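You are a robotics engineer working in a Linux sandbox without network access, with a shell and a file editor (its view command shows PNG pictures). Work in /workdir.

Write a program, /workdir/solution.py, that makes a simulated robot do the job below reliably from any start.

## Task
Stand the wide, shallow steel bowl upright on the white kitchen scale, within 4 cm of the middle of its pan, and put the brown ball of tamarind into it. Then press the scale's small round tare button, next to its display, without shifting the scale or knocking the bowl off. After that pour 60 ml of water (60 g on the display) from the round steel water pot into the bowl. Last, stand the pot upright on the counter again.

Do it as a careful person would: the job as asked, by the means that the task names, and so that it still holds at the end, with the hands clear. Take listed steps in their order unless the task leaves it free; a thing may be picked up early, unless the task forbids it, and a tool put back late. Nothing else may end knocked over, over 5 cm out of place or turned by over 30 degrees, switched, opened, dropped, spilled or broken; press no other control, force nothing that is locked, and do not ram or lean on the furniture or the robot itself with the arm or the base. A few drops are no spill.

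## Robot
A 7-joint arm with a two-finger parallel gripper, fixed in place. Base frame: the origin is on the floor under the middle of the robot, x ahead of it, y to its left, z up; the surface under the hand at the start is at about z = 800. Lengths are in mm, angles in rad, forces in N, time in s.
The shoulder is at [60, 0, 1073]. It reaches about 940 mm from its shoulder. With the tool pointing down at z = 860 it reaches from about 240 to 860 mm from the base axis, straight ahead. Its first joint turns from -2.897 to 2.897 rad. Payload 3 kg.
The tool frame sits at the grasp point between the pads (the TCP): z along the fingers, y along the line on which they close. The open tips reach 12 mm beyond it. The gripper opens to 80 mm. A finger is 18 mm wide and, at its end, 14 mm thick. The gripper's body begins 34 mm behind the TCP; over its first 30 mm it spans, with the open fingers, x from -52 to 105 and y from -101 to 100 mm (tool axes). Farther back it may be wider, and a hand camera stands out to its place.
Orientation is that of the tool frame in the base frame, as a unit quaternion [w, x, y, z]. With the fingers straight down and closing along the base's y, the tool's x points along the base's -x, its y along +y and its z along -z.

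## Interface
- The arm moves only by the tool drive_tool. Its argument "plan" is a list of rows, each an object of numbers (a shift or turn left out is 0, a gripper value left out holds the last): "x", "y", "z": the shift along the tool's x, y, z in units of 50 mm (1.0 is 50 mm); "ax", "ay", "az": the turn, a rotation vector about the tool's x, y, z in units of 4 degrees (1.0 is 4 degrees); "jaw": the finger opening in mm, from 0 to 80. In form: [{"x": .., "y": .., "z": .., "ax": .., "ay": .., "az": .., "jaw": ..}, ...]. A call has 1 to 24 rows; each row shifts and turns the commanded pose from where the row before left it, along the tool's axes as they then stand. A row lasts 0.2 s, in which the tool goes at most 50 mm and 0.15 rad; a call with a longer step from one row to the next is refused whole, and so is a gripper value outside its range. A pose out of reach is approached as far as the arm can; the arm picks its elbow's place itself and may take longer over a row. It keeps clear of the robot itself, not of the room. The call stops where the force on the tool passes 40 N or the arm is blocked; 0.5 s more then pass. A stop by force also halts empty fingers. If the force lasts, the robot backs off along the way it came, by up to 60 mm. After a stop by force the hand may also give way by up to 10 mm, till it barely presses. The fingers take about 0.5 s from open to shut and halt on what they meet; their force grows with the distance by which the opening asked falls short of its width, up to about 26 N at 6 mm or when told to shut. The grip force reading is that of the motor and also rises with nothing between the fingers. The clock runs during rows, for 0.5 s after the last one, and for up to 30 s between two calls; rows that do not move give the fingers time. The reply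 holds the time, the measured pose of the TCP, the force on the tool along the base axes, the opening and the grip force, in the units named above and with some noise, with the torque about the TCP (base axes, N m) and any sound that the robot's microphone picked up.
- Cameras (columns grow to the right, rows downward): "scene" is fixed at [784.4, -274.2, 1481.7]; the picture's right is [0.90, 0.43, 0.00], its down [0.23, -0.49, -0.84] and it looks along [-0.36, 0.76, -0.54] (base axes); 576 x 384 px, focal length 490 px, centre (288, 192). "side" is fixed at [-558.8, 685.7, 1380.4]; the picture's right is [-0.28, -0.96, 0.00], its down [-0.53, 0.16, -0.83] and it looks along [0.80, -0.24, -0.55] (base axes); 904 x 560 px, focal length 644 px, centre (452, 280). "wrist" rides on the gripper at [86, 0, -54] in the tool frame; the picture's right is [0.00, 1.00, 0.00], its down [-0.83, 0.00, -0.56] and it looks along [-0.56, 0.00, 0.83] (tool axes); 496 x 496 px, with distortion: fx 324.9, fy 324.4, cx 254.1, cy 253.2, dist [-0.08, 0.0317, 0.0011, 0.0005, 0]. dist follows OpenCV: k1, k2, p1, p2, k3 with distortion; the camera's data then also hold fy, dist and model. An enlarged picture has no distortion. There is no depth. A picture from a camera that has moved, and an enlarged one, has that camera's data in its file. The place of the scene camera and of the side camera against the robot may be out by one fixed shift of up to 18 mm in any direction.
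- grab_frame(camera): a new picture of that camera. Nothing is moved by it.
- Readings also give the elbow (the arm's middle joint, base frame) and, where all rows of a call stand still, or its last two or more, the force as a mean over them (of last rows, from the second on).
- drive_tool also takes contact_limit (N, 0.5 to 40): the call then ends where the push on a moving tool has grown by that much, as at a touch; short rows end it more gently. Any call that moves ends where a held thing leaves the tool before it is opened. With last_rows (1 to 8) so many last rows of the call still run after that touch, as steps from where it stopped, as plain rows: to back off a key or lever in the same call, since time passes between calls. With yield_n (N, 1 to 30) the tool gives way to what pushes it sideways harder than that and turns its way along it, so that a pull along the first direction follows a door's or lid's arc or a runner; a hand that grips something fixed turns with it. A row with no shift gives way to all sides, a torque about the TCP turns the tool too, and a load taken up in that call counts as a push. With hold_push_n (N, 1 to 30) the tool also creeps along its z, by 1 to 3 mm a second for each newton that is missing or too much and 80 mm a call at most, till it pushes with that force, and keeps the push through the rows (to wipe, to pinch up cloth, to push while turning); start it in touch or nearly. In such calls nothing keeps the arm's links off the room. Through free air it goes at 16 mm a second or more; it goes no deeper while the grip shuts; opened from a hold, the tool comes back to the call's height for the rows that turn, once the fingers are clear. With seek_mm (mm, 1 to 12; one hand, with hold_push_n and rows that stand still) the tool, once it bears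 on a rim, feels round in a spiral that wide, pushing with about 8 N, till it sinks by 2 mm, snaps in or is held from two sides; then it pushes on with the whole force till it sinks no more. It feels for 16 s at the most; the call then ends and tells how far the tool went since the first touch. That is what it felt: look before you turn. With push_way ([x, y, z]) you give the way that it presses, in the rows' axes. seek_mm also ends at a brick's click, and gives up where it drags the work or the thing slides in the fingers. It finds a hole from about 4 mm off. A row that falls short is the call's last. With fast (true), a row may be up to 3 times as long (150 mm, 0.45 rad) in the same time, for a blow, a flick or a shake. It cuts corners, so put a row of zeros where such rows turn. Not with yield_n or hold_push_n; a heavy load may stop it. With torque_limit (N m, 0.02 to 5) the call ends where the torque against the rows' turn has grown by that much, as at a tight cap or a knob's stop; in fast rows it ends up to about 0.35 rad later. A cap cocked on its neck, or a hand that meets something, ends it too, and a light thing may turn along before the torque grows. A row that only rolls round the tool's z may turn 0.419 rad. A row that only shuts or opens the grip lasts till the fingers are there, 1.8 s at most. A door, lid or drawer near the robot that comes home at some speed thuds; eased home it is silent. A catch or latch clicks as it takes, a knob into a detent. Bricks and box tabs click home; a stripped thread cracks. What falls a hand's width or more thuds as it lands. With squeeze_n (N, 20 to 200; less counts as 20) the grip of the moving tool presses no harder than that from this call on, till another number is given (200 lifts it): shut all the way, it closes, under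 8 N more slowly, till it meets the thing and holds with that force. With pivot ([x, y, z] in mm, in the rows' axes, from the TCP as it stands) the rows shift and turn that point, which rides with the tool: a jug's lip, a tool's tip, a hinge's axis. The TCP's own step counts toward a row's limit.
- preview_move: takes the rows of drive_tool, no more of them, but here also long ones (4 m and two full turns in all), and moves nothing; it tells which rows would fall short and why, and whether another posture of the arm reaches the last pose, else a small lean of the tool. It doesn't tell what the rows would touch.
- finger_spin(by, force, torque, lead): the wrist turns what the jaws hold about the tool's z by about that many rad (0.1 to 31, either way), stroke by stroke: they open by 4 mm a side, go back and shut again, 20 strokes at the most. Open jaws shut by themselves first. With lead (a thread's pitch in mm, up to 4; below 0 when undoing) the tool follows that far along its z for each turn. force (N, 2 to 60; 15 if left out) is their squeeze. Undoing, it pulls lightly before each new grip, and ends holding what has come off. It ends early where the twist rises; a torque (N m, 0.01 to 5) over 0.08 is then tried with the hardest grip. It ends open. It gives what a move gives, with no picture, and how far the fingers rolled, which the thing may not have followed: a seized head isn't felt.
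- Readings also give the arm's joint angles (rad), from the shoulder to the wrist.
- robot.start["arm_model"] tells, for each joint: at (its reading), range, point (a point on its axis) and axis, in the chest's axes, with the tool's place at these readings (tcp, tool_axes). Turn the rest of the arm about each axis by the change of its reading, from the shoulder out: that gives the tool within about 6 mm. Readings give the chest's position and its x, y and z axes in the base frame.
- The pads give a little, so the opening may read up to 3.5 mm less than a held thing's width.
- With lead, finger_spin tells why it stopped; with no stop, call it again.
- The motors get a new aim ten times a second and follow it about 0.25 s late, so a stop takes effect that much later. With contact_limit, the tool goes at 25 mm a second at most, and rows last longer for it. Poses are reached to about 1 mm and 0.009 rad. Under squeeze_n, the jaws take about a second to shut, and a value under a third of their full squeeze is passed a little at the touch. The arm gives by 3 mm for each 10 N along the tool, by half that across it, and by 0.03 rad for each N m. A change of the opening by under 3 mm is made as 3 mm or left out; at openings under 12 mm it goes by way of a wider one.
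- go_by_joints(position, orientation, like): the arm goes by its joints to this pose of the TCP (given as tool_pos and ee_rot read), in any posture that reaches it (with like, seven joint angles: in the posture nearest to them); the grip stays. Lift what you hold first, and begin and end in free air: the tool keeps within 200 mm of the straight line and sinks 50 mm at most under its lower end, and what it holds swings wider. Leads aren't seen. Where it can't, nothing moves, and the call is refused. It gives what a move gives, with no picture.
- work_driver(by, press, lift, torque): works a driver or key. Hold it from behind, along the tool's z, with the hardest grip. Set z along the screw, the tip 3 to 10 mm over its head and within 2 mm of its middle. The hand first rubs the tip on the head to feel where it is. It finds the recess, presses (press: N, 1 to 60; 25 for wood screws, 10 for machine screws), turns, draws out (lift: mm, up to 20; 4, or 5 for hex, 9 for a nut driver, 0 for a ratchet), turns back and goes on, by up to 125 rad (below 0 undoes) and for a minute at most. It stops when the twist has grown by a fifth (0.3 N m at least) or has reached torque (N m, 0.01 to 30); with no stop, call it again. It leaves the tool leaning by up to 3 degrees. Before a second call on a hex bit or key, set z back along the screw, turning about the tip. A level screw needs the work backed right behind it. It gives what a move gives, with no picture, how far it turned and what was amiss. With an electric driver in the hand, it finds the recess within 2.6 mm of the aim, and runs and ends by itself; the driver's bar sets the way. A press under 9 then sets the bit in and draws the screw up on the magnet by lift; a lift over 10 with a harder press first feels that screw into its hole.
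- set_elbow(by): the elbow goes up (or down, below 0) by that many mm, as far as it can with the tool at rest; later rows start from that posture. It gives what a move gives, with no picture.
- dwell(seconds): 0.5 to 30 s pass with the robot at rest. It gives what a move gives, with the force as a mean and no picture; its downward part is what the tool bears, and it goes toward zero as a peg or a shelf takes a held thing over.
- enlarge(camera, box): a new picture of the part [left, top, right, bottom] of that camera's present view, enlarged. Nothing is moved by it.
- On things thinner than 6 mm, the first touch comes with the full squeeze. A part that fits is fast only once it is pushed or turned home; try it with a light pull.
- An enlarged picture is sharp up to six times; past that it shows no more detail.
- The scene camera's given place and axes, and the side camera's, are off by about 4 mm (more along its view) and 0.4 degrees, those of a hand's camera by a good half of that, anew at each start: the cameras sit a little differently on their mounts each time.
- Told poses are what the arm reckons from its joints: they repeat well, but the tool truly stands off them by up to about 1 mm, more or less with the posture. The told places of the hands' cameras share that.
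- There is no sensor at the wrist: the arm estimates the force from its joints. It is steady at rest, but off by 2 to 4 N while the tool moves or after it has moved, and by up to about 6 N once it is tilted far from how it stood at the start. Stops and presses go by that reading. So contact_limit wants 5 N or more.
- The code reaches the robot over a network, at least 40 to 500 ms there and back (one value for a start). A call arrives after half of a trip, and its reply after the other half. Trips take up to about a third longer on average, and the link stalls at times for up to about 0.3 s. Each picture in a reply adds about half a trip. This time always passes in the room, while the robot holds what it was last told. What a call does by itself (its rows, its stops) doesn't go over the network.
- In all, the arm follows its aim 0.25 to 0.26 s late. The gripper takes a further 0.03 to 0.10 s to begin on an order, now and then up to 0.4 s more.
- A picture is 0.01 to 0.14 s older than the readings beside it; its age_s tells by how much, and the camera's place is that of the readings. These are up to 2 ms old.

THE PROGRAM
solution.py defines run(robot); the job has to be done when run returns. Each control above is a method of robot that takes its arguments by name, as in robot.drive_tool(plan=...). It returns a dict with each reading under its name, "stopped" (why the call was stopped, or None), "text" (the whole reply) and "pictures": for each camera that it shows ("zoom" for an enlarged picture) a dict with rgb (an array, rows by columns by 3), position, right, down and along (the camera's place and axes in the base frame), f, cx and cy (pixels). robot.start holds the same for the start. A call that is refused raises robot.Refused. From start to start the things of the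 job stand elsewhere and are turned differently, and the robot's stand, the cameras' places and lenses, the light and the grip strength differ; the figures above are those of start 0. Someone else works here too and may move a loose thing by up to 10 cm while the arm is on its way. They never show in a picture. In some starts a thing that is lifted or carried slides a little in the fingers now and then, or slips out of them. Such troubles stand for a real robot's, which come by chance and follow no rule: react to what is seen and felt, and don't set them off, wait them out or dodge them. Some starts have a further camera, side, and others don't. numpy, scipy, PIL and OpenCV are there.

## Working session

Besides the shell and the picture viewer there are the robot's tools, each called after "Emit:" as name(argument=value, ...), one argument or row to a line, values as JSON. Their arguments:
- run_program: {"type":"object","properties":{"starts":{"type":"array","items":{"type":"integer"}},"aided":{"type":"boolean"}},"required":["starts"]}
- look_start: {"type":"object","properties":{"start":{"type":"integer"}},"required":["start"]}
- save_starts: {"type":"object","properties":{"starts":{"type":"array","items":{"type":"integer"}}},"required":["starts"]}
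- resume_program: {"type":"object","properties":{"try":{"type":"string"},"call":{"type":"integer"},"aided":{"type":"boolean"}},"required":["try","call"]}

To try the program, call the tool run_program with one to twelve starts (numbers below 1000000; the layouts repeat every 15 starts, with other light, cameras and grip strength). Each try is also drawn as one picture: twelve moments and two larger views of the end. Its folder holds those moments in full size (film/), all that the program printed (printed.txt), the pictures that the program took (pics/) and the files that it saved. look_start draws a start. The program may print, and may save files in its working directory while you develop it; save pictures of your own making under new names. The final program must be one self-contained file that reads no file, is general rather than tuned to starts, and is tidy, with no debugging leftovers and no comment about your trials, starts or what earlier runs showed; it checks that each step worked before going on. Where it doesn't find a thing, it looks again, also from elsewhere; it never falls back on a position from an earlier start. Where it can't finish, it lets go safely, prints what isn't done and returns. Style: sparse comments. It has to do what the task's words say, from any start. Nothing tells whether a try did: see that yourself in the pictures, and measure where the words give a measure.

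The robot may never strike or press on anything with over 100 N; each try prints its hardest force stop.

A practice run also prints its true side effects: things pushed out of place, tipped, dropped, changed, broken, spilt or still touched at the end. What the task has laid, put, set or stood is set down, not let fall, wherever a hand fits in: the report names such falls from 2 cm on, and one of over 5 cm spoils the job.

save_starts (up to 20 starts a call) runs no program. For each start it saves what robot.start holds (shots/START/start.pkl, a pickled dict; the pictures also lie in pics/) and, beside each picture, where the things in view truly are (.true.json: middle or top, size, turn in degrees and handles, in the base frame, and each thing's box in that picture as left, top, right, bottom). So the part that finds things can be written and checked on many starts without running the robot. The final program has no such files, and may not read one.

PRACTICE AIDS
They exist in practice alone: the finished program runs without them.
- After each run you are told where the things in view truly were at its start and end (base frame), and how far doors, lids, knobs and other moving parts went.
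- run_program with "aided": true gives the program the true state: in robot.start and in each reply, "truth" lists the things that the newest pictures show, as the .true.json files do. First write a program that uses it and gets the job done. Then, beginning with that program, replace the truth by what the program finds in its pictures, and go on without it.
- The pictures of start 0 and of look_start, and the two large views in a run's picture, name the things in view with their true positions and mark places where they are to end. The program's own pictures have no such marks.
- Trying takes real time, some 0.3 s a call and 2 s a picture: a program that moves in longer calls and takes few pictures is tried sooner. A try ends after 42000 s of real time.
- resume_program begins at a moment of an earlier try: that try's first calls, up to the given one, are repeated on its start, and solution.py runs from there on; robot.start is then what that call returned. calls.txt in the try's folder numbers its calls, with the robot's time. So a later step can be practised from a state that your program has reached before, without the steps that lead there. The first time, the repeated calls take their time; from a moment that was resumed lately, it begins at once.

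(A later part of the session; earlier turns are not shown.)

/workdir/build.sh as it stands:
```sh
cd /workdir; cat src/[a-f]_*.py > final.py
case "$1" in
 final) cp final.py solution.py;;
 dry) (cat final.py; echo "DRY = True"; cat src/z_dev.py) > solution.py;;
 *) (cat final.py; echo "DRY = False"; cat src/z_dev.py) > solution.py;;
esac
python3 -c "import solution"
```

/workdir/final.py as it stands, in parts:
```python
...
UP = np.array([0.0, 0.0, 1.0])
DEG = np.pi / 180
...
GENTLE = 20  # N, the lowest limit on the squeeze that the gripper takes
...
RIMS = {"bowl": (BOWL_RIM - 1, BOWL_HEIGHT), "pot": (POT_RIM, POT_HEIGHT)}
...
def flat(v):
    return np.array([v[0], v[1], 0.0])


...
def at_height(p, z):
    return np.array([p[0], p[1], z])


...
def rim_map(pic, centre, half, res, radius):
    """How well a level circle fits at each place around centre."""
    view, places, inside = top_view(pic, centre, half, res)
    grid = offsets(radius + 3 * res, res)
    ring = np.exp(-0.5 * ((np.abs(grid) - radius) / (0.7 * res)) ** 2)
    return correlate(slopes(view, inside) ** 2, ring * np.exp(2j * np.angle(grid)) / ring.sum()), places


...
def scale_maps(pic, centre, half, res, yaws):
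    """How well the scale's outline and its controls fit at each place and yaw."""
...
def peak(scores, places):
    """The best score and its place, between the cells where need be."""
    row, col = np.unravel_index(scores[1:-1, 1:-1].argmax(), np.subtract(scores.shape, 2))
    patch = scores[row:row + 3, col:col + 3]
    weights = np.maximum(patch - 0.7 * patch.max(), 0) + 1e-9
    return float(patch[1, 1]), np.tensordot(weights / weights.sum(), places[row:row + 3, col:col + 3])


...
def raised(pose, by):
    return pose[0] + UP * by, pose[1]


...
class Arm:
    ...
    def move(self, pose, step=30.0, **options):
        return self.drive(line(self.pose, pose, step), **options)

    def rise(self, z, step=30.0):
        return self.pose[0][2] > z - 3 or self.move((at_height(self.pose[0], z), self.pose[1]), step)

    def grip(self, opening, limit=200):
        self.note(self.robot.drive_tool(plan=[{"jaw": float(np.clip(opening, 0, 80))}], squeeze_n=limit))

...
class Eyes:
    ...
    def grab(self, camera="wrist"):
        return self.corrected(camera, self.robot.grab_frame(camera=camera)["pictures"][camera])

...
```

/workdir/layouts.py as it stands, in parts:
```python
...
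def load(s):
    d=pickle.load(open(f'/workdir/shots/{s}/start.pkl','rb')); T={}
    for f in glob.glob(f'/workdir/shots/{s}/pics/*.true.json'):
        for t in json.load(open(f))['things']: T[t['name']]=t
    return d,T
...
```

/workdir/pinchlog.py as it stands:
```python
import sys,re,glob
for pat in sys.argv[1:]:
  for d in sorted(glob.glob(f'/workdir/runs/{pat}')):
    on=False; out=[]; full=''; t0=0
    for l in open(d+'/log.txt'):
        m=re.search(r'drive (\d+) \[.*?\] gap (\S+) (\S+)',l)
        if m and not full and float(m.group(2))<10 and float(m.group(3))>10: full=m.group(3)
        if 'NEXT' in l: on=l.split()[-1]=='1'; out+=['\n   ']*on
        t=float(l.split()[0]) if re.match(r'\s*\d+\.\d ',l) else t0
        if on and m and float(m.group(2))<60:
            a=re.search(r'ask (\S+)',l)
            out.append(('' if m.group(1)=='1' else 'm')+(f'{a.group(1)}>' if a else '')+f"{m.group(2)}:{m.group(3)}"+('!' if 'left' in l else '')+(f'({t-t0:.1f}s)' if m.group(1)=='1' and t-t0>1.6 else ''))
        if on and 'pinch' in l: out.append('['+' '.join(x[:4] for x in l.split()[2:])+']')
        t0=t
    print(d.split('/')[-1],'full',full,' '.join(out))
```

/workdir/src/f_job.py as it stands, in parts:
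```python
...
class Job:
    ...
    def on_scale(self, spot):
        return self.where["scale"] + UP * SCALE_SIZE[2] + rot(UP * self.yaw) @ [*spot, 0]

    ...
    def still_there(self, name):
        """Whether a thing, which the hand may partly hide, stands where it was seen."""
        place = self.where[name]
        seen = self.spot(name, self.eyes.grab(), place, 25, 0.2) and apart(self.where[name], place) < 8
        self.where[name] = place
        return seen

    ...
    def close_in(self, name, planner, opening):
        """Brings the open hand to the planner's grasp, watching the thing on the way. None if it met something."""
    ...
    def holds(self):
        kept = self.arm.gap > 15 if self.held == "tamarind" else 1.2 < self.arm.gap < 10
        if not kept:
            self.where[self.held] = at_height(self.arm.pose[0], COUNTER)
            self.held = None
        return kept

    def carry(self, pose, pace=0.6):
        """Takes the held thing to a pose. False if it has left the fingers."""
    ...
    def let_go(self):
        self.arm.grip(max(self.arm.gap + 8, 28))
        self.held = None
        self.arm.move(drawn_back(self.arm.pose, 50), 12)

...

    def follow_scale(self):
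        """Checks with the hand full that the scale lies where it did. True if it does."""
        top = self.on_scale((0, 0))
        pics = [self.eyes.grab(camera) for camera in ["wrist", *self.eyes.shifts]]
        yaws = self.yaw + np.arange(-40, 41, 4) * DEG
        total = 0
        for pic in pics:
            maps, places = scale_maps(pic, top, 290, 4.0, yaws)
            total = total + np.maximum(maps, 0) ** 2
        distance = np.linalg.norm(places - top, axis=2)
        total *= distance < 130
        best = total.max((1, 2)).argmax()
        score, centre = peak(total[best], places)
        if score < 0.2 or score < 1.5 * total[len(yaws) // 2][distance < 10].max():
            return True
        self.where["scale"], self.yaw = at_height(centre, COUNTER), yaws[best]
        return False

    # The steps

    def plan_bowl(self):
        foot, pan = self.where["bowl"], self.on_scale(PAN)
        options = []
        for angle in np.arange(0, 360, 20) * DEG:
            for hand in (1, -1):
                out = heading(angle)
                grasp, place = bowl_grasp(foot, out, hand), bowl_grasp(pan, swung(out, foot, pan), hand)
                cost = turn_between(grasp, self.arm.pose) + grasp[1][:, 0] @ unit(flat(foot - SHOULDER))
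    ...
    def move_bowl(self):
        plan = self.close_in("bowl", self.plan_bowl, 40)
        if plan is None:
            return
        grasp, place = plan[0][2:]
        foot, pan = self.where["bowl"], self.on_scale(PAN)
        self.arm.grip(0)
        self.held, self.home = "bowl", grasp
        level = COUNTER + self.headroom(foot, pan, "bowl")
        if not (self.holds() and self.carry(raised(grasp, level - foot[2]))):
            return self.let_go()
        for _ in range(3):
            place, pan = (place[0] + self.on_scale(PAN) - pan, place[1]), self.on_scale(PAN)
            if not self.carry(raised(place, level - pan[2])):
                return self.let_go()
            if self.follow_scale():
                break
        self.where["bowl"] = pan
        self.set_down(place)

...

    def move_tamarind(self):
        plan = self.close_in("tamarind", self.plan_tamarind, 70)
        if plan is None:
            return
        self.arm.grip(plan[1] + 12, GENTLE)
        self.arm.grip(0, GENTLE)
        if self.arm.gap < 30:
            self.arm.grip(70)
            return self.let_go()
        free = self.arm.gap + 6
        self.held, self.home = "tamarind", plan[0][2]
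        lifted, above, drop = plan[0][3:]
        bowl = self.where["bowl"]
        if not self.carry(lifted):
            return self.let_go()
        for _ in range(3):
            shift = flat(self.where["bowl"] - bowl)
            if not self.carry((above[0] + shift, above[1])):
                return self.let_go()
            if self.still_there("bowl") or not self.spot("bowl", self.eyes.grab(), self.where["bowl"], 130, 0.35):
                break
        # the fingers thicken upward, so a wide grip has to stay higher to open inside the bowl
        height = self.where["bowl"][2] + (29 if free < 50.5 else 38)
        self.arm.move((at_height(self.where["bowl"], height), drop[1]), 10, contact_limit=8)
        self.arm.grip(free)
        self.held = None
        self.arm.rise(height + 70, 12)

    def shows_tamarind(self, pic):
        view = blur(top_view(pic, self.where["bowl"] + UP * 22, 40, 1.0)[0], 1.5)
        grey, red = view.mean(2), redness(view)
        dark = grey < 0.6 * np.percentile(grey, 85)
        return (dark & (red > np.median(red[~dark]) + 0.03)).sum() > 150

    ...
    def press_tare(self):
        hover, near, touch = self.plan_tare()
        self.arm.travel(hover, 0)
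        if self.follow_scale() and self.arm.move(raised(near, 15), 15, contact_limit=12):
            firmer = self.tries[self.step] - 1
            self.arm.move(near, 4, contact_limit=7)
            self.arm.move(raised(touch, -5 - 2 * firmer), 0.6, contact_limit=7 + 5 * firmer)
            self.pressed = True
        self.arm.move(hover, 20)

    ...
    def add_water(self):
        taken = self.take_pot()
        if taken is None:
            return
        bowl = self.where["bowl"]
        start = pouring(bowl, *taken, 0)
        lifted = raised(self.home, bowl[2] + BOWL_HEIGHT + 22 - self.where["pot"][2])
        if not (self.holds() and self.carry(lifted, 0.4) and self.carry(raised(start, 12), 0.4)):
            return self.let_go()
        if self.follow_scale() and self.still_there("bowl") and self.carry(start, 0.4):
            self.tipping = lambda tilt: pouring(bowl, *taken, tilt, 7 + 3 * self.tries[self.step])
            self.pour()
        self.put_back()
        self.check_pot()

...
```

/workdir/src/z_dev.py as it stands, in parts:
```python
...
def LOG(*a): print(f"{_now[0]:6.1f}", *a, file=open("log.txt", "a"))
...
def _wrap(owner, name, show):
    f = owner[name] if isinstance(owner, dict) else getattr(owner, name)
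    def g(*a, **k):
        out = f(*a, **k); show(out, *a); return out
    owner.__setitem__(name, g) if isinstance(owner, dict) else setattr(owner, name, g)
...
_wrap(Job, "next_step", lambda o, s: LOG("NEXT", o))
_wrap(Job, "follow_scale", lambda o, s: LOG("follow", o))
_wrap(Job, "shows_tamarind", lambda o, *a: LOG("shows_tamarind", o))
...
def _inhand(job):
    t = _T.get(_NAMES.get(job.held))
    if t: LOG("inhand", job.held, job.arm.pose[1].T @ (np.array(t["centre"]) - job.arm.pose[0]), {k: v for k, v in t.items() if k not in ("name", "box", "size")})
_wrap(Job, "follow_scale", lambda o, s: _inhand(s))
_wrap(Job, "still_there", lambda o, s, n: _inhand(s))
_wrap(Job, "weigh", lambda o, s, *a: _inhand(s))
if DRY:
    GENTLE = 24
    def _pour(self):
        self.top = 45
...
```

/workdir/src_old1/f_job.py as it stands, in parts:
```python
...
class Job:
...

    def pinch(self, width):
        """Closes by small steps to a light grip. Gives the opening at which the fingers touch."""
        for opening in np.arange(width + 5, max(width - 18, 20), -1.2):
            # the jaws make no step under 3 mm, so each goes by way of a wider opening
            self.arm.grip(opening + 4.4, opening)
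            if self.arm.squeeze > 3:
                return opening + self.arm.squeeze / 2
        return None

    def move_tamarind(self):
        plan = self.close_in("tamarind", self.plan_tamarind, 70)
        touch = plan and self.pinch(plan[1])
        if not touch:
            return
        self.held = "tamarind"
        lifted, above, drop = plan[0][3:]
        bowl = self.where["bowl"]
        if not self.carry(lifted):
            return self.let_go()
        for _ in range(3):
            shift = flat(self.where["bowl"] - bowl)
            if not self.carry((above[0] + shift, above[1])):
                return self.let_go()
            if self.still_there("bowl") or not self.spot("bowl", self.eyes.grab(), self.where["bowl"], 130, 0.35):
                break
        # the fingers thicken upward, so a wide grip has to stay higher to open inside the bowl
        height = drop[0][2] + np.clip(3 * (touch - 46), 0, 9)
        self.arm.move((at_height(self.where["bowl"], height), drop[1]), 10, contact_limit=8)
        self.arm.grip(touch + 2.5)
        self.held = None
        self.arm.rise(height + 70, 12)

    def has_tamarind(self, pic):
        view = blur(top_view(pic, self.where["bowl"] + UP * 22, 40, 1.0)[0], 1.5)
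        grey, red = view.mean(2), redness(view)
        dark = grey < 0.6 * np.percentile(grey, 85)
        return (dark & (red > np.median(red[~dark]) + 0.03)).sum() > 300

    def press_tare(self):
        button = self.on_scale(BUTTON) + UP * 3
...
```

Emit:
run_program(
  starts=[6,102,103,104,105,106,107,108],
  aided=true,
)

```text
start 6: the program ran to its end; ended at 155 s after 96 calls; force stops 0; side effects: none; picture: runs/024_start6/film.png
truly, at the start (base frame, mm): steel small bowl middle [498.0, 411.0, 829.0], turned -153.0 degrees; kitchen scale pan top [585.0, 174.0, 818.0], turned -74.0 degrees; tamarind pulp middle [495.0, 557.0, 812.0], turned 165.0 degrees; kitchen scale tare button middle [501.0, 92.0, 819.0], slid to -0.0 (shut 0.0, open 2.0); steel water pot middle [504.0, -194.0, 854.0], turned -51.0 degrees; granite counter top [640.0, 150.0, 800.0], turned -90.0 degrees; kitchen scale middle [568.0, 169.0, 809.0], turned -74.0 degrees; garlic middle [720.0, -17.0, 816.0], turned -90.0 degrees
truly, at the end (base frame, mm): steel small bowl middle [587.0, 174.0, 847.0], turned 175.0 degrees; kitchen scale pan top [585.0, 174.0, 818.0], turned -74.0 degrees; tamarind pulp middle [589.0, 176.0, 834.0], turned 132.0 degrees; kitchen scale tare button middle [501.0, 92.0, 819.0], slid to -0.0 (shut 0.0, open 2.0); steel water pot middle [501.0, -195.0, 854.0], turned -47.0 degrees; kitchen scale middle [568.0, 169.0, 809.0], turned -74.0 degrees; garlic middle [720.0, -17.0, 816.0], turned -90.0 degrees
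truly, parts that move: kitchen scale tare button slides from 0 (shut) to 2 (open) mm: -0 at the start, -0 to 1.2 on the way, -0 at the end; sink side top drawer slides from 0 (shut) to 368 (open) mm: 0 at the start, 0 to 0 on the way, 0 at the end; sink side middle drawer slides from 0 (shut) to 368 (open) mm: 0 at the start, 0 to 0 on the way, 0 at the end; stove side top drawer slides from 0 (shut) to 368 (open) mm: 0 at the start, 0 to 0 on the way, 0 at the end; big burner knob turns from 0 (shut) to 180 (open) degrees: 0 at the start, 0 to 0 on the way, 0 at the end

start 102: the program ran to its end; ended at 153 s after 99 calls; force stops 0; side effects: none; picture: runs/024_start102/film.png
truly, at the start (base frame, mm): steel small bowl middle [110.0, 590.0, 829.0], turned -60.0 degrees; kitchen scale pan top [335.0, 531.0, 818.0], turned -32.0 degrees; tamarind pulp middle [314.0, 730.0, 812.0], turned 153.0 degrees; kitchen scale tare button middle [327.0, 414.0, 819.0], slid to -0.0 (shut 0.0, open 2.0); steel water pot middle [487.0, 361.0, 854.0], turned 43.0 degrees; granite counter top [382.0, 523.0, 800.0], turned -45.0 degrees; kitchen scale middle [325.0, 516.0, 809.0], turned -32.0 degrees
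truly, at the end (base frame, mm): steel small bowl middle [335.0, 530.0, 847.0], turned -81.0 degrees; tamarind pulp middle [332.0, 534.0, 834.0], turned 146.0 degrees; kitchen scale tare button middle [327.0, 414.0, 819.0], slid to -0.0 (shut 0.0, open 2.0); steel water pot middle [487.0, 361.0, 854.0], turned 42.0 degrees; granite counter top [382.0, 523.0, 800.0], turned -45.0 degrees; kitchen scale middle [325.0, 516.0, 809.0], turned -32.0 degrees; garlic middle [561.0, 420.0, 816.0], turned -45.0 degrees
truly, parts that move: kitchen scale tare button slides from 0 (shut) to 2 (open) mm: -0 at the start, -0 to 1.6 on the way, -0 at the end; sink side top drawer slides from 0 (shut) to 368 (open) mm: 0 at the start, 0 to 0 on the way, 0 at the end; sink side middle drawer slides from 0 (shut) to 368 (open) mm: 0 at the start, 0 to 0 on the way, 0 at the end; purifier switch turns from 0 (shut) to 30 (open) degrees: 0 at the start, 0 to 0 on the way, 0 at the end

start 103: the program ran to its end; ended at 208 s after 114 calls; force stops 0; side effects: none; picture: runs/024_start103/film.png
truly, at the start (base frame, mm): steel small bowl middle [78.0, 583.0, 829.0], turned -129.0 degrees; kitchen scale pan top [364.0, 538.0, 818.0], turned -41.0 degrees; tamarind pulp middle [76.0, 811.0, 812.0], turned -23.0 degrees; kitchen scale tare button middle [337.0, 424.0, 819.0], slid to -0.0 (shut 0.0, open 2.0); steel water pot middle [525.0, 123.0, 854.0], turned -20.0 degrees; granite counter top [382.0, 523.0, 800.0], turned -45.0 degrees; kitchen scale middle [352.0, 525.0, 809.0], turned -41.0 degrees; garlic middle [561.0, 458.0, 816.0], turned -45.0 degrees
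truly, at the end (base frame, mm): steel small bowl middle [355.0, 538.0, 847.0], turned -166.0 degrees; kitchen scale pan top [364.0, 538.0, 818.0], turned -41.0 degrees; tamarind pulp middle [356.0, 540.0, 834.0], turned -48.0 degrees; kitchen scale tare button middle [337.0, 424.0, 819.0], slid to -0.0 (shut 0.0, open 2.0); steel water pot middle [499.0, 120.0, 854.0], turned -16.0 degrees; granite counter top [382.0, 523.0, 800.0], turned -45.0 degrees; kitchen scale middle [352.0, 525.0, 809.0], turned -41.0 degrees; garlic middle [561.0, 458.0, 816.0], turned -45.0 degrees
truly, parts that move: kitchen scale tare button slides from 0 (shut) to 2 (open) mm: -0 at the start, -0 to 1.2 on the way, -0 at the end; sink side top drawer slides from 0 (shut) to 368 (open) mm: 0 at the start, 0 to 0 on the way, 0 at the end; purifier switch turns from 0 (shut) to 30 (open) degrees: 0 at the start, 0 to 0 on the way, 0 at the end; big burner knob turns from 0 (shut) to 180 (open) degrees: 0 at the start, 0 to 0 on the way, 0 at the end

start 104: the program ran to its end; ended at 140 s after 97 calls; force stops 1, the hardest at 40 N; side effects: tamarind ball broken; picture: runs/024_start104/film.png
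truly, at the start (base frame, mm): steel small bowl middle [108.0, 541.0, 829.0], turned -27.0 degrees; kitchen scale pan top [404.0, 417.0, 818.0], turned -69.0 degrees; tamarind pulp middle [253.0, 694.0, 812.0], turned 121.0 degrees; kitchen scale tare button middle [327.0, 328.0, 819.0], slid to -0.0 (shut 0.0, open 2.0); steel water pot middle [595.0, 175.0, 854.0], turned 70.0 degrees; granite counter top [417.0, 488.0, 800.0], turned -45.0 degrees; kitchen scale middle [387.0, 411.0, 809.0], turned -69.0 degrees; garlic middle [636.0, 424.0, 816.0], turned -45.0 degrees
truly, at the end (base frame, mm): steel small bowl middle [410.0, 416.0, 847.0], turned -56.0 degrees; tamarind pulp middle [410.0, 420.0, 834.0], turned 102.0 degrees; kitchen scale tare button middle [327.0, 328.0, 819.0], slid to -0.0 (shut 0.0, open 2.0); steel water pot middle [594.0, 175.0, 854.0], turned 65.0 degrees; granite counter top [417.0, 488.0, 800.0], turned -45.0 degrees; kitchen scale middle [387.0, 411.0, 809.0], turned -69.0 degrees; garlic middle [636.0, 424.0, 816.0], turned -45.0 degrees
truly, parts that move: kitchen scale tare button slides from 0 (shut) to 2 (open) mm: -0 at the start, -0 to 1 on the way, -0 at the end; sink side top drawer slides from 0 (shut) to 368 (open) mm: 0 at the start, 0 to 0 on the way, 0 at the end; purifier switch turns from 0 (shut) to 30 (open) degrees: 0 at the start, 0 to 0 on the way, 0 at the end; sink side middle drawer slides from 0 (shut) to 368 (open) mm: 0 at the start, 0 to 0 on the way, 0 at the end; stove side top drawer slides from 0 (shut) to 368 (open) mm: 0 at the start, 0 to 0 on the way, 0 at the end; big burner knob turns from 0 (shut) to 180 (open) degrees: 0 at the start, 0 to 0 on the way, 0 at the end

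start 105: the program ran to its end; ended at 319 s after 184 calls; force stops 0; side effects: tamarind ball broken; picture: runs/024_start105/film.png
truly, at the start (base frame, mm): steel small bowl middle [104.0, 604.0, 829.0], turned -64.0 degrees; kitchen scale pan top [359.0, 526.0, 818.0], turned 0.0 degrees; tamarind pulp middle [175.0, 711.0, 812.0], turned 143.0 degrees; kitchen scale tare button middle [414.0, 422.0, 819.0], slid to -0.0 (shut 0.0, open 2.0); steel water pot middle [628.0, 278.0, 854.0], turned 161.0 degrees; granite counter top [382.0, 523.0, 800.0], turned -45.0 degrees; kitchen scale middle [359.0, 508.0, 809.0], turned 0.0 degrees; garlic middle [556.0, 462.0, 816.0], turned -45.0 degrees
truly, at the end (base frame, mm): steel small bowl middle [363.0, 517.0, 847.0], turned -86.0 degrees; kitchen scale pan top [359.0, 526.0, 818.0], turned 0.0 degrees; tamarind pulp middle [365.0, 522.0, 834.0], turned 123.0 degrees; kitchen scale tare button middle [414.0, 422.0, 819.0], slid to -0.0 (shut 0.0, open 2.0); steel water pot middle [634.0, 274.0, 854.0], turned 135.0 degrees; granite counter top [382.0, 523.0, 800.0], turned -45.0 degrees; kitchen scale middle [359.0, 508.0, 809.0], turned 0.0 degrees; garlic middle [556.0, 462.0, 816.0], turned -45.0 degrees; sink side top drawer middle [220.0, 510.0, 614.0], slid to 0.0 (shut 0.0, open 368.0)
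truly, parts that move: kitchen scale tare button slides from 0 (shut) to 2 (open) mm: -0 at the start, -0 to 2 on the way, -0 at the end; sink side top drawer slides from 0 (shut) to 368 (open) mm: 0 at the start, 0 to 0 on the way, 0 at the end; sink side middle drawer slides from 0 (shut) to 368 (open) mm: 0 at the start, 0 to 0 on the way, 0 at the end; big burner knob turns from 0 (shut) to 180 (open) degrees: 0 at the start, 0 to 0 on the way, 0 at the end; stove side top drawer slides from 0 (shut) to 368 (open) mm: 0 at the start, 0 to 0 on the way, 0 at the end
Not done: pour the water and stand the pot back. Reason: five tries did not do it.

start 106: the program ran to its end; ended at 155 s after 98 calls; force stops 0; side effects: none; picture: runs/024_start106/film.png
truly, at the start (base frame, mm): steel small bowl middle [120.0, 522.0, 829.0], turned -107.0 degrees; kitchen scale pan top [354.0, 448.0, 818.0], turned -68.0 degrees; tamarind pulp middle [295.0, 806.0, 812.0], turned -11.0 degrees; kitchen scale tare button middle [279.0, 358.0, 819.0], slid to -0.0 (shut 0.0, open 2.0); steel water pot middle [538.0, 96.0, 854.0], turned -56.0 degrees; granite counter top [382.0, 523.0, 800.0], turned -45.0 degrees; kitchen scale middle [338.0, 441.0, 809.0], turned -68.0 degrees
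truly, at the end (base frame, mm): steel small bowl middle [362.0, 449.0, 847.0], turned -127.0 degrees; kitchen scale pan top [354.0, 448.0, 818.0], turned -68.0 degrees; tamarind pulp middle [360.0, 447.0, 834.0], turned -29.0 degrees; kitchen scale tare button middle [279.0, 358.0, 819.0], slid to -0.0 (shut 0.0, open 2.0); steel water pot middle [537.0, 96.0, 854.0], turned -56.0 degrees; kitchen scale middle [338.0, 441.0, 809.0], turned -68.0 degrees; garlic middle [607.0, 412.0, 816.0], turned -45.0 degrees
truly, parts that move: kitchen scale tare button slides from 0 (shut) to 2 (open) mm: -0 at the start, -0 to 1.3 on the way, -0 at the end; sink side top drawer slides from 0 (shut) to 368 (open) mm: 0 at the start, 0 to 0 on the way, 0 at the end; sink side middle drawer slides from 0 (shut) to 368 (open) mm: 0 at the start, 0 to 0 on the way, 0 at the end; purifier switch turns from 0 (shut) to 30 (open) degrees: 0 at the start, 0 to 0 on the way, 0 at the end; stove side top drawer slides from 0 (shut) to 368 (open) mm: 0 at the start, 0 to 0 on the way, 0 at the end

start 107: the program ran to its end; ended at 142 s after 98 calls; force stops 1, the hardest at 40 N; side effects: none; picture: runs/024_start107/film.png
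truly, at the start (base frame, mm): steel small bowl middle [140.0, 637.0, 829.0], turned 25.0 degrees; kitchen scale pan top [314.0, 526.0, 818.0], turned -45.0 degrees; tamarind pulp middle [302.0, 718.0, 812.0], turned 140.0 degrees; kitchen scale tare button middle [279.0, 414.0, 819.0], slid to -0.0 (shut 0.0, open 2.0); steel water pot middle [487.0, 390.0, 854.0], turned -9.0 degrees; granite counter top [382.0, 594.0, 800.0], turned -45.0 degrees; kitchen scale middle [301.0, 513.0, 809.0], turned -45.0 degrees
truly, at the end (base frame, mm): steel small bowl middle [308.0, 527.0, 847.0], turned 1.0 degrees; kitchen scale pan top [314.0, 526.0, 818.0], turned -45.0 degrees; tamarind pulp middle [306.0, 529.0, 834.0], turned 136.0 degrees; kitchen scale tare button middle [279.0, 414.0, 819.0], slid to -0.0 (shut 0.0, open 2.0); steel water pot middle [482.0, 386.0, 854.0], turned -6.0 degrees; granite counter top [382.0, 594.0, 800.0], turned -45.0 degrees; kitchen scale middle [301.0, 513.0, 809.0], turned -45.0 degrees; garlic middle [563.0, 492.0, 816.0], turned -45.0 degrees
truly, parts that move: kitchen scale tare button slides from 0 (shut) to 2 (open) mm: -0 at the start, -0 to 1.3 on the way, -0 at the end; sink side top drawer slides from 0 (shut) to 368 (open) mm: 0 at the start, 0 to 0 on the way, 0 at the end; sink side middle drawer slides from 0 (shut) to 368 (open) mm: 0 at the start, 0 to 0 on the way, 0 at the end

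start 108: the program ran to its end; ended at 138 s after 97 calls; force stops 0; side effects: none; picture: runs/024_start108/film.png
truly, at the start (base frame, mm): steel small bowl middle [261.0, 334.0, 829.0], turned -52.0 degrees; kitchen scale pan top [422.0, 230.0, 818.0], turned -46.0 degrees; tamarind pulp middle [428.0, 693.0, 812.0], turned 114.0 degrees; kitchen scale tare button middle [386.0, 118.0, 819.0], slid to -0.0 (shut 0.0, open 2.0); steel water pot middle [714.0, 121.0, 854.0], turned -37.0 degrees; granite counter top [523.0, 311.0, 800.0], turned -45.0 degrees; kitchen scale middle [409.0, 217.0, 809.0], turned -46.0 degrees
truly, at the end (base frame, mm): steel small bowl middle [415.0, 231.0, 847.0], turned -87.0 degrees; kitchen scale pan top [422.0, 230.0, 818.0], turned -46.0 degrees; tamarind pulp middle [417.0, 234.0, 834.0], turned 89.0 degrees; kitchen scale tare button middle [386.0, 118.0, 819.0], slid to -0.0 (shut 0.0, open 2.0); steel water pot middle [715.0, 123.0, 854.0], turned -40.0 degrees; granite counter top [523.0, 311.0, 800.0], turned -45.0 degrees; kitchen scale middle [409.0, 217.0, 809.0], turned -46.0 degrees; garlic middle [699.0, 249.0, 816.0], turned -45.0 degrees
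truly, parts that move: kitchen scale tare button slides from 0 (shut) to 2 (open) mm: -0 at the start, -0 to 1 on the way, -0 at the end; sink side top drawer slides from 0 (shut) to 368 (open) mm: 0 at the start, 0 to 0 on the way, 0 at the end; sink side middle drawer slides from 0 (shut) to 368 (open) mm: 0 at the start, 0 to 0 on the way, 0 at the end; purifier switch turns from 0 (shut) to 30 (open) degrees: 0 at the start, 0 to 0 on the way, 0 at the end
```

```bash
cd /workdir; python3 pinchlog.py '024_*' | tr -d '\n' | sed 's/024_/\n/g'; echo; grep -H "40 N" runs/024_*/log.txt | cut -c1-210; for s in 104 107; do grep -B3 "40 N" runs/024_start$s/log.txt | cut -c1-150 | head -3; done
```

```text
start102 full 25.9     56.5>57.0:0.1 0.0>36.9:20.8(1.6s) m36.9:20.5 m36.9:20.6 m36.9:20.9 42.9>42.8:0.0 m42.8:0.2 m42.8:0.1
start103 full 44.0     55.5>56.2:0.0 0.0>38.2:19.5 m36.7:21.9 m36.3:20.7 m36.3:20.4 m35.9:20.7 44.2>43.7:0.1(1.8s) m43.7:0.1 m43.7:0.0
start104 full 23.4     55.0>55.5:0.1 0.0>34.8:21.0 m34.0:19.3 m34.0:19.2 m34.0:19.5 40.8>41.1:0.1 m41.1:0.0 m41.1:0.0
start105 full 34.7     55.5>56.2:0.0 0.0>37.4:17.8 m35.5:18.3 m35.5:18.1 m35.5:18.8 43.4>43.6:0.0 m43.6:0.1 m43.6:0.0
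start106 full 26.9     59.0>59.4:0.0 0.0>42.6:22.4 m41.7:20.1 m41.7:20.1 m41.7:20.3 m41.7:20.7 48.6>48.7:0.5 m48.7:0.1 m48.7:0.2
start107 full 29.2     55.7>55.9:0.0 0.0>38.6:20.6 m38.2:20.0 m38.2:20.1 m38.2:20.4 44.6>44.4:0.1 m44.4:0.1 m44.4:0.2
start108 full 38.9     55.4>54.5:0.0(1.8s) 0.0>38.9:19.4 m37.6:21.2 m37.6:21.0 m37.6:21.3 m37.6:20.9 44.9>44.6:0.0 m44.6:0.1 m44.6:0.0
start6 full 36.0     55.8>56.1:0.1 0.0>39.7:20.5 m39.7:20.5 m39.7:20.3 m39.7:20.1 m39.7:20.4 45.7>45.6:0.1 m45.6:0.0 m45.6:0.0
runs/024_start104/log.txt:  82.8   #59 drive 21 [326.  328.2 833.4] gap 0.4 1.1 F [0.0, 0.0, 3.5] q [ 0.7  0.2  0.1  2.8 -0.6 -0.   0.5] STOP stopped in row 18: the force on the tool passed its limit at 40 N (t
runs/024_start107/log.txt:  81.8   #57 drive 21 [278.7 421.  833. ] gap 0.2 0.4 F [-1.4, -3.2, 1.7] q [ 0.9  0.2  0.2  2.6  0.2  0.1 -0.4] STOP stopped in row 18: the force on the tool passed its limit at 40 N 
  72.6 follow True
  77.3   #57 drive 6 [325.4 328.9 855.6] gap 0.0 19.0 F [-0.1, -0.6, 0.2] q [ 0.5  0.1  0.3  2.8 -0.3  0.1  0.3] 
  78.8   #58 drive 4 [325.7 328.2 841.3] gap 0.0 18.9 F [0.4, -0.9, 2.2] q [ 0.6  0.1  0.2  2.8 -0.5  0.   0.4] 
  71.2 follow True
  76.3   #55 drive 6 [279.4 421.9 855.7] gap 0.0 22.2 F [-1.7, -0.6, 0.3] q [ 0.9  0.2  0.2  2.6  0.2  0.1 -0.4] 
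  77.7   #56 drive 4 [278.3 421.6 841.5] gap 0.0 23.2 F [-1.1, -2.1, -0.4] q [ 0.9  0.2  0.2  2.6  0.2  0.1 -0.4] 
```

```bash
cd /workdir && awk '/NEXT 3/{f++} f==1{print}' runs/024_start105/log.txt | sed 's/ q \[[^]]*\]//' | cut -c1-170 | head -32; grep -E "NEXT|follow" runs/024_start105/log.txt | tr -d '\n'; echo;  awk '/NEXT 3/{f++} f>=1{print}' runs/024_start103/log.txt | grep -E "spot|NEXT|STOP|follow" | cut -c1-120
```

```text
  96.4 NEXT 3
  99.9   #64 drive 8 [ 563.3  255.6 1000.7] gap 29.5 0.0 F [0.7, 1.8, -0.2] 
  99.9     rim p030_wrist 39.0 0.71 [632.2 276.6 907. ]
  99.9     rim p030_wrist 39.0 0.4 [612.7 233.  925. ]
  99.9 spot pot p030_wrist True [632.2 276.6 800. ] err [ 4.2 -1.4]
 101.8   #66 drive 3 [586.2 264.7 935.8] gap 29.5 0.1 F [0.1, 1.0, -0.5] 
 101.8     rim p031_wrist 39.0 0.67 [632.4 276.7 907. ]
 101.8     rim p031_wrist 39.0 0.17 [655.6 272.2 925. ]
 101.8 spot pot p031_wrist True [632.4 276.7 800. ] err [ 4.4 -1.3]
 104.7   #68 drive 4 [599.9 268.3 898.7] gap 29.5 0.0 F [0.3, 1.7, -0.1] 
 105.9   #69 drive 1 [600.3 268.4 899. ] gap 5.8 35.1 ask 0.0 F [0.5, 2.9, -0.2] 
 107.0   #70 drive 1 [600.4 267.9 898.8] gap 23.8 0.1 ask 24.0 F [1.7, 0.9, 0.2] 
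 108.4   #71 drive 3 [605.  258.  899.1] gap 23.8 0.0 F [2.1, 1.8, 2.1] 
 109.6   #72 drive 1 [605.  257.9 898.8] gap 2.9 34.8 ask 0.0 F [2.3, 1.6, 1.3] 
 112.4   #73 drive 10 [605.1 257.4 995.7] gap 2.9 35.0 F [0.9, 1.7, -4.0] 
 118.0   #74 drive 24 [402.2 408.5 996.3] gap 2.9 34.9 F [1.7, 0.6, -2.9] 
 121.4   #75 drive 13 [318.3 436.3 995.9] gap 2.9 34.8 F [1.5, 1.3, -3.5] 
 121.4 follow True
 121.4 inhand pot [ -1.6 -12.8  54.6] {'centre': [333.0, 465.0, 950.0], 'yaw': 180.0, 'tilt': 1, 'foot_top_z': [896.0, 1005.0]}
 121.4     rim p035_wrist 60.0 0.27 [378.6 535.5 857. ]
 121.4     rim p035_wrist 60.0 0.26 [371.6 521.1 875. ]
 121.4 spot bowl p035_wrist True [371.6 521.1 818. ] err [8.6 4.1]
 121.4 inhand pot [ -1.6 -13.2  53.7] {'centre': [333.0, 465.0, 951.0], 'yaw': 180.0, 'tilt': 1, 'foot_top_z': [896.0, 1005.0]}
 124.4   #80 drive 1 [318.3 436.3 995.8] gap 2.9 35.7 F [1.6, 1.5, -3.4] 
 130.1   #81 drive 24 [534.9 329.2 995.5] gap 2.9 34.8 F [0.7, 0.4, -1.3] 
 133.4   #82 drive 13 [605.  258.3 995.9] gap 2.9 35.1 F [0.0, 1.0, -3.6] 
 137.6   #83 drive 11 [605.8 257.6 913. ] gap 2.9 35.1 F [1.5, 0.0, -1.5] 
 140.5   #84 drive 21 [606.3 257.8 898.8] gap 2.9 35.1 F [0.4, 0.4, -0.7] STOP stopped in row 11: the force on the tool changed by as much as was asked; the commanded pos
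 141.7   #85 drive 1 [606.4 258.  899. ] gap 27.7 0.1 ask 28.0 F [0.3, 1.0, 0.9] 
 143.6   #86 drive 5 [590.3 246.7 945.1] gap 27.7 0.0 F [2.9, 0.9, 1.4] 
 144.9   #87 drive 3 [ 571.8  234.3 1000.5] gap 27.7 0.0 F [1.2, 0.9, -0.2] 
 144.9     rim p036_wrist 39.0 0.77 [636.6 276.6 907. ]
  18.3 NEXT 0  34.2 follow True  46.5 NEXT 1  75.4 NEXT 2  79.0 follow True  96.4 NEXT 3 121.4 follow True 147.9 NEXT 3 177.0 follow True 203.0 NEXT 3 224.4 follow True 250.2 NEXT 3 271.5 follow True 298.4 NEXT 3 317.3 NEXT 3
 114.1 NEXT 3
 118.6 spot pot p030_wrist True [522.  126.1 800. ] err [-3.   3.1]
 121.2 spot pot p031_wrist True [522.1 126.  800. ] err [-2.9  3. ]
 132.4   #74 drive 10 [491.7 114.8 963.4] gap 0.0 33.7 F [0.9, 0.3, -2.3] q [ 0.1 -0.2  0.2  2.8  0.3  0.2 -1.9] STOP st
 139.0 spot scale p032_wrist True [350.8 529.3 800. ] err [-1.2  4.3]
 139.0 spot pot p032_wrist False [491.7 114.8 800. ] err [-11.3  -3.2]
 139.0 spot bowl p032_wrist True [359.2 541.7 818. ] err [4.2 3.7]
 139.0 NEXT 3
 143.5 spot pot p034_wrist True [500.7 122.3 800. ] err [-2.3  4.3]
 145.5 spot pot p035_wrist True [500.8 120.9 800. ] err [-2.2  2.9]
 164.6 follow True
 164.6 spot bowl p039_wrist True [355.  538.6 818. ] err [0.  0.6]
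 203.1   #110 drive 20 [468.6 130.6 899.3] gap 2.7 44.4 F [-0.6, 1.4, -3.0] q [-0.8 -0.2  1.1  2.8 -0.6  0.1 -0.5] STOP 
 207.4 spot pot p045_wrist True [496.3 123.7 800. ] err [-2.7  3.7]
```

```bash
cd /workdir; python3 - <<'E'
def sub(a,b,new):
    global s
    i=s.index(a); j=s.index(b,i) if b else len(s)
    s=s[:i]+new+s[j:]
def rep(a,b):
    global s
    assert s.count(a)==1,(a,s.count(a)); s=s.replace(a,b)
s=open('src/f_job.py').read()
sub("    def move_tamarind(self):","    def shows_tamarind",'''    def pinch(self, width):
        """Closes by small steps to a light grip. False if the fingers meet nothing."""
        opening, enough = width + 6, 3.5
        for _ in range(16):
            # the jaws make no step under 3 mm, so each goes by way of a wider opening
            self.arm.grip(opening + 5.5, GENTLE)
            self.arm.grip(opening, GENTLE)
            squeeze = self.arm.squeeze
            if self.arm.stopped or squeeze > 10:
                # the jaws have bitten in, and must not do so again
                enough = 1.3
            if enough < squeeze <= 10:
                return True
            opening += 0.7 if squeeze > 10 else -1.0 if squeeze > 0.8 or enough < 2 else -1.5
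        return False

    def move_tamarind(self):
        plan = self.close_in("tamarind", self.plan_tamarind, 70)
        if plan is None:
            return
        if not self.pinch(plan[1]):
            return self.let_go()
        _, _, self.home, lifted, above, drop = plan[0]
        self.held, free, bowl = "tamarind", self.arm.gap + 4.5, self.where["bowl"]
        if not self.carry(lifted):
            return self.let_go()
        for _ in range(3):
            if not self.carry((above[0] + flat(self.where["bowl"] - bowl), above[1])):
                return self.let_go()
            if self.stay("bowl"):
                break
        # the fingers thicken upward, so a wide grip has to stay higher to open inside the bowl
        low = self.where["bowl"] + UP * (29 if free < 50.5 else 38)
        self.arm.move((low, drop[1]), 10, contact_limit=8)
        self.arm.grip(free)
        self.held = None
        self.arm.rise(low[2] + 70, 12)

''')
rep('''self.arm.gap > 15 if self.held == "tamarind"''','''self.arm.squeeze > 0.6 if self.held == "tamarind"''')
sub("    def follow_scale(self):","    # The steps\n",'''    def stay(self, *names):
        """Checks, past the hand, that the scale or the bowl is where it was, and else notes its new place."""
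        pics = [self.eyes.grab(camera) for camera in ["wrist", *self.eyes.shifts]]
        for name in names:
            if name == "scale":
                top, yaws = self.on_scale((0, 0)), self.yaw + np.arange(-40, 41, 4) * DEG
                fits = [scale_maps(pic, top, 290, 4.0, yaws) for pic in pics]
            else:
                top, yaws = self.where[name] + UP * RIMS[name][1], [self.yaw]
                fits = [rim_map(pic, top, 200, 2.0, RIMS[name][0]) for pic in pics]
            places = fits[0][1]
            distance = np.linalg.norm(places - top, axis=2)
            total = sum(np.maximum(maps, 0) ** 2 for maps, _ in fits).reshape(-1, *distance.shape) * (distance < 130)
            best = total.max((1, 2)).argmax()
            score, centre = peak(total[best], places)
            if score > max(0.2, 1.5 * total[len(yaws) // 2][distance < 10].max()):
                self.where[name], self.yaw = at_height(centre, self.where[name][2]), yaws[best]
                return False
        return True

''')
rep('''            if self.follow_scale():
''','''            if self.stay("scale"):
''')
rep("if self.follow_scale() and self.arm.move(raised(near, 15)",'if self.stay("scale") and self.arm.move(raised(near, 15)')
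rep('''self.follow_scale() and self.still_there("bowl") and''','''self.stay("scale", "bowl") and''')
open('src/f_job.py','w').write(s)
s=open('src/z_dev.py').read()
rep("    GENTLE = 24\n","")
rep('''_wrap(Job, "follow_scale", lambda o, s: LOG("follow", o))''','''_wrap(Job, "stay", lambda o, s, *n: LOG("stay", n, o))\n_wrap(Job, "pinch", lambda o, s, w: LOG("pinch", round(w, 1), o))''')
rep('''_wrap(Job, "follow_scale", lambda o, s: _inhand(s))
_wrap(Job, "still_there", lambda o, s, n: _inhand(s))''','''_wrap(Job, "stay", lambda o, s, *n: _inhand(s))''')
open('src/z_dev.py','w').write(s)
E
sh build.sh dry
cat > t.py <<'E'
# margins of the all-camera bowl check with the pot in hand, on saved pictures
from final import *
import glob,re,pickle
np.set_printoptions(precision=2,suppress=True,linewidth=200)
for d in sorted(glob.glob('runs/018_*')+glob.glob('runs/02[34]_*')):
    L=open(d+'/log.txt').read().split('\n'); shifts={}; sc=None; bowl=None
    for i,l in enumerate(L):
        v=lambda: np.array(re.search(r'\[(.*?)\]',l).group(1).split(),float)
        if 'fit_scale' in l:
            cam=l.split()[2].split('_')[1]
            if cam=='wrist': sc=v()
            elif float(l.split()[3])>0.45: shifts[cam]=sc-v()
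        if 'spot bowl' in l and 'inhand pot' in L[i+1]:
            n=int(l.split()[3][1:4]); cams=['wrist',*shifts]; pics=[]
            for k,c in enumerate(cams):
                p=pickle.load(open(f'{d}/p{n-len(cams)+k:03d}_{c}.pkl','rb')); p['position']=np.array(p['position'])+shifts.get(c,0); pics.append(p)
            top=bowl+UP*57; fits=[rim_map(p,top,200,2.0,60.) for p in pics]; dist=np.linalg.norm(fits[0][1]-top,axis=2)
            out=[]
            for sel in (fits,fits[:2]):
                tot=sum(np.maximum(m,0)**2 for m,_ in sel)*(dist<130); out+=[tot[dist<10].max(),tot[dist>=10].max()]
            print(d[5:],np.array([m[dist<10].max() for m,_ in fits]),np.array(out)); break
        if 'spot bowl' in l and 'True' in l: bowl=v()
E
python3 t.py
```

```text
018_start4 [0.42 0.44 0.61] [0.54 0.27 0.33 0.15]
018_start5 [0.32 0.44 0.63] [0.54 0.26 0.22 0.17]
018_start6 [0.29 0.42 0.35] [0.28 0.29 0.19 0.17]
018_start7 [0.41 0.68 0.38] [0.6  0.41 0.52 0.3 ]
018_start9 [0.31 0.64 0.39] [0.57 0.21 0.5  0.2 ]
023_start11 [0.31 0.53 0.45] [0.5  0.24 0.35 0.2 ]
023_start12 [0.33 0.63 0.48] [0.51 0.38 0.51 0.31]
023_start13 [0.29 0.35 0.6 ] [0.43 0.36 0.14 0.15]
023_start14 [0.39 0.16 0.53] [0.43 0.3  0.16 0.3 ]
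023_start3 [0.3  0.52 0.31] [0.38 0.21 0.28 0.19]
023_start8 [0.4  0.37 0.48] [0.33 0.31 0.26 0.15]
024_start102 [0.31 0.36 0.42] [0.29 0.18 0.15 0.18]
024_start103 [0.28 0.41 0.68] [0.58 0.32 0.19 0.13]
024_start104 [0.39 0.42 0.6 ] [0.45 0.29 0.21 0.17]
024_start105 [0.28 0.57 0.39] [0.48 0.39 0.35 0.31]
024_start106 [0.33 0.56 0.58] [0.61 0.38 0.38 0.22]
024_start107 [0.33 0.3  0.41] [0.21 0.21 0.12 0.15]
024_start108 [0.31 0.41 0.38] [0.25 0.16 0.18 0.16]
024_start6 [0.29 0.38 0.33] [0.21 0.26 0.15 0.16]
```

```bash
cd /workdir && sed -i 's/if score > max(0.2, 1.5 \* total/if score > max(0.4, 1.8 * total/' src/f_job.py && sh build.sh
```

```text
(no output)
```

Emit:
run_program(
  starts=[104,105,2,6],
  aided=true,
)

```text
start 104: the program ran to its end; ended at 205 s after 162 calls; force stops 0; side effects: none; picture: runs/025_start104/film.png
truly, at the start (base frame, mm): steel small bowl middle [108.0, 541.0, 829.0], turned -27.0 degrees; kitchen scale pan top [404.0, 417.0, 818.0], turned -69.0 degrees; tamarind pulp middle [253.0, 694.0, 812.0], turned 121.0 degrees; kitchen scale tare button middle [327.0, 328.0, 819.0], slid to -0.0 (shut 0.0, open 2.0); steel water pot middle [595.0, 175.0, 854.0], turned 70.0 degrees; granite counter top [417.0, 488.0, 800.0], turned -45.0 degrees; kitchen scale middle [387.0, 411.0, 809.0], turned -69.0 degrees; garlic middle [636.0, 424.0, 816.0], turned -45.0 degrees
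truly, at the end (base frame, mm): steel small bowl middle [410.0, 415.0, 847.0], turned -58.0 degrees; kitchen scale pan top [404.0, 417.0, 818.0], turned -69.0 degrees; tamarind pulp middle [408.0, 419.0, 834.0], turned 102.0 degrees; kitchen scale tare button middle [327.0, 328.0, 819.0], slid to -0.0 (shut 0.0, open 2.0); steel water pot middle [595.0, 175.0, 854.0], turned 65.0 degrees; granite counter top [417.0, 488.0, 800.0], turned -45.0 degrees; kitchen scale middle [387.0, 411.0, 809.0], turned -69.0 degrees; garlic middle [636.0, 424.0, 816.0], turned -45.0 degrees; sink side top drawer middle [255.0, 474.0, 614.0], slid to 0.0 (shut 0.0, open 368.0)
truly, parts that move: kitchen scale tare button slides from 0 (shut) to 2 (open) mm: -0 at the start, -0 to 1.3 on the way, -0 at the end; sink side top drawer slides from 0 (shut) to 368 (open) mm: 0 at the start, 0 to 0 on the way, 0 at the end; purifier switch turns from 0 (shut) to 30 (open) degrees: 0 at the start, 0 to 0 on the way, 0 at the end; sink side middle drawer slides from 0 (shut) to 368 (open) mm: 0 at the start, 0 to 0 on the way, 0 at the end; stove side top drawer slides from 0 (shut) to 368 (open) mm: 0 at the start, 0 to 0 on the way, 0 at the end; big burner knob turns from 0 (shut) to 180 (open) degrees: 0 at the start, 0 to 0 on the way, 0 at the end

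start 105: the program ran to its end; ended at 242 s after 164 calls; force stops 0; side effects: none; picture: runs/025_start105/film.png
truly, at the start (base frame, mm): steel small bowl middle [104.0, 604.0, 829.0], turned -64.0 degrees; kitchen scale pan top [359.0, 526.0, 818.0], turned 0.0 degrees; tamarind pulp middle [175.0, 711.0, 812.0], turned 143.0 degrees; kitchen scale tare button middle [414.0, 422.0, 819.0], slid to -0.0 (shut 0.0, open 2.0); steel water pot middle [628.0, 278.0, 854.0], turned 161.0 degrees; granite counter top [382.0, 523.0, 800.0], turned -45.0 degrees; kitchen scale middle [359.0, 508.0, 809.0], turned 0.0 degrees; garlic middle [556.0, 462.0, 816.0], turned -45.0 degrees
truly, at the end (base frame, mm): steel small bowl middle [363.0, 517.0, 847.0], turned -86.0 degrees; kitchen scale pan top [359.0, 526.0, 818.0], turned 0.0 degrees; tamarind pulp middle [367.0, 521.0, 834.0], turned 123.0 degrees; kitchen scale tare button middle [414.0, 422.0, 819.0], slid to -0.0 (shut 0.0, open 2.0); steel water pot middle [632.0, 278.0, 854.0], turned 155.0 degrees; granite counter top [382.0, 523.0, 800.0], turned -45.0 degrees; kitchen scale middle [359.0, 508.0, 809.0], turned 0.0 degrees; garlic middle [556.0, 462.0, 816.0], turned -45.0 degrees; sink side top drawer middle [220.0, 510.0, 614.0], slid to 0.0 (shut 0.0, open 368.0)
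truly, parts that move: kitchen scale tare button slides from 0 (shut) to 2 (open) mm: -0 at the start, -0 to 2 on the way, -0 at the end; sink side top drawer slides from 0 (shut) to 368 (open) mm: 0 at the start, 0 to 0 on the way, 0 at the end; sink side middle drawer slides from 0 (shut) to 368 (open) mm: 0 at the start, 0 to 0 on the way, 0 at the end; big burner knob turns from 0 (shut) to 180 (open) degrees: 0 at the start, 0 to 0 on the way, 0 at the end; stove side top drawer slides from 0 (shut) to 368 (open) mm: 0 at the start, 0 to 0 on the way, 0 at the end

start 2: the program ran to its end; ended at 238 s after 172 calls; force stops 0; side effects: none; picture: runs/025_start2/film.png
truly, at the start (base frame, mm): steel small bowl middle [140.0, 637.0, 829.0], turned 25.0 degrees; kitchen scale pan top [314.0, 526.0, 818.0], turned -45.0 degrees; tamarind pulp middle [302.0, 717.0, 812.0], turned 140.0 degrees; kitchen scale tare button middle [279.0, 414.0, 819.0], slid to -0.0 (shut 0.0, open 2.0); steel water pot middle [487.0, 390.0, 854.0], turned -9.0 degrees; granite counter top [382.0, 594.0, 800.0], turned -45.0 degrees; kitchen scale middle [301.0, 513.0, 809.0], turned -45.0 degrees; garlic middle [563.0, 492.0, 816.0], turned -45.0 degrees
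truly, at the end (base frame, mm): steel small bowl middle [314.0, 525.0, 847.0], turned 1.0 degrees; kitchen scale pan top [314.0, 526.0, 818.0], turned -45.0 degrees; tamarind pulp middle [315.0, 525.0, 834.0], turned 134.0 degrees; kitchen scale tare button middle [279.0, 414.0, 819.0], slid to -0.0 (shut 0.0, open 2.0); steel water pot middle [489.0, 388.0, 854.0], turned -7.0 degrees; kitchen scale middle [301.0, 513.0, 809.0], turned -45.0 degrees; garlic middle [563.0, 492.0, 816.0], turned -45.0 degrees; sink side top drawer middle [220.0, 580.0, 614.0], slid to 0.0 (shut 0.0, open 368.0)
truly, parts that move: kitchen scale tare button slides from 0 (shut) to 2 (open) mm: -0 at the start, -0 to 1.2 on the way, -0 at the end; sink side top drawer slides from 0 (shut) to 368 (open) mm: 0 at the start, 0 to 0 on the way, 0 at the end; sink side middle drawer slides from 0 (shut) to 368 (open) mm: 0 at the start, 0 to 0 on the way, 0 at the end

start 6: the program ran to its end; ended at 218 s after 160 calls; force stops 0; side effects: none; picture: runs/025_start6/film.png
truly, at the start (base frame, mm): steel small bowl middle [498.0, 411.0, 829.0], turned -153.0 degrees; kitchen scale pan top [585.0, 174.0, 818.0], turned -74.0 degrees; tamarind pulp middle [495.0, 557.0, 812.0], turned 165.0 degrees; kitchen scale tare button middle [501.0, 92.0, 819.0], slid to -0.0 (shut 0.0, open 2.0); steel water pot middle [504.0, -194.0, 854.0], turned -51.0 degrees; granite counter top [640.0, 150.0, 800.0], turned -90.0 degrees; kitchen scale middle [568.0, 169.0, 809.0], turned -74.0 degrees; garlic middle [720.0, -17.0, 816.0], turned -90.0 degrees
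truly, at the end (base frame, mm): steel small bowl middle [585.0, 174.0, 847.0], turned 176.0 degrees; kitchen scale pan top [585.0, 174.0, 818.0], turned -74.0 degrees; tamarind pulp middle [589.0, 172.0, 834.0], turned 137.0 degrees; kitchen scale tare button middle [501.0, 92.0, 819.0], slid to -0.0 (shut 0.0, open 2.0); steel water pot middle [500.0, -197.0, 854.0], turned -47.0 degrees; granite counter top [640.0, 150.0, 800.0], turned -90.0 degrees; kitchen scale middle [568.0, 169.0, 809.0], turned -74.0 degrees; garlic middle [720.0, -17.0, 816.0], turned -90.0 degrees; sink side top drawer middle [516.0, 255.0, 614.0], slid to 0.0 (shut 0.0, open 368.0)
truly, parts that move: kitchen scale tare button slides from 0 (shut) to 2 (open) mm: -0 at the start, -0 to 1.3 on the way, -0 at the end; sink side top drawer slides from 0 (shut) to 368 (open) mm: 0 at the start, 0 to 0 on the way, 0 at the end; sink side middle drawer slides from 0 (shut) to 368 (open) mm: 0 at the start, 0 to 0 on the way, 0 at the end; stove side top drawer slides from 0 (shut) to 368 (open) mm: 0 at the start, 0 to 0 on the way, 0 at the end; big burner knob turns from 0 (shut) to 180 (open) degrees: 0 at the start, 0 to 0 on the way, 0 at the end
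```

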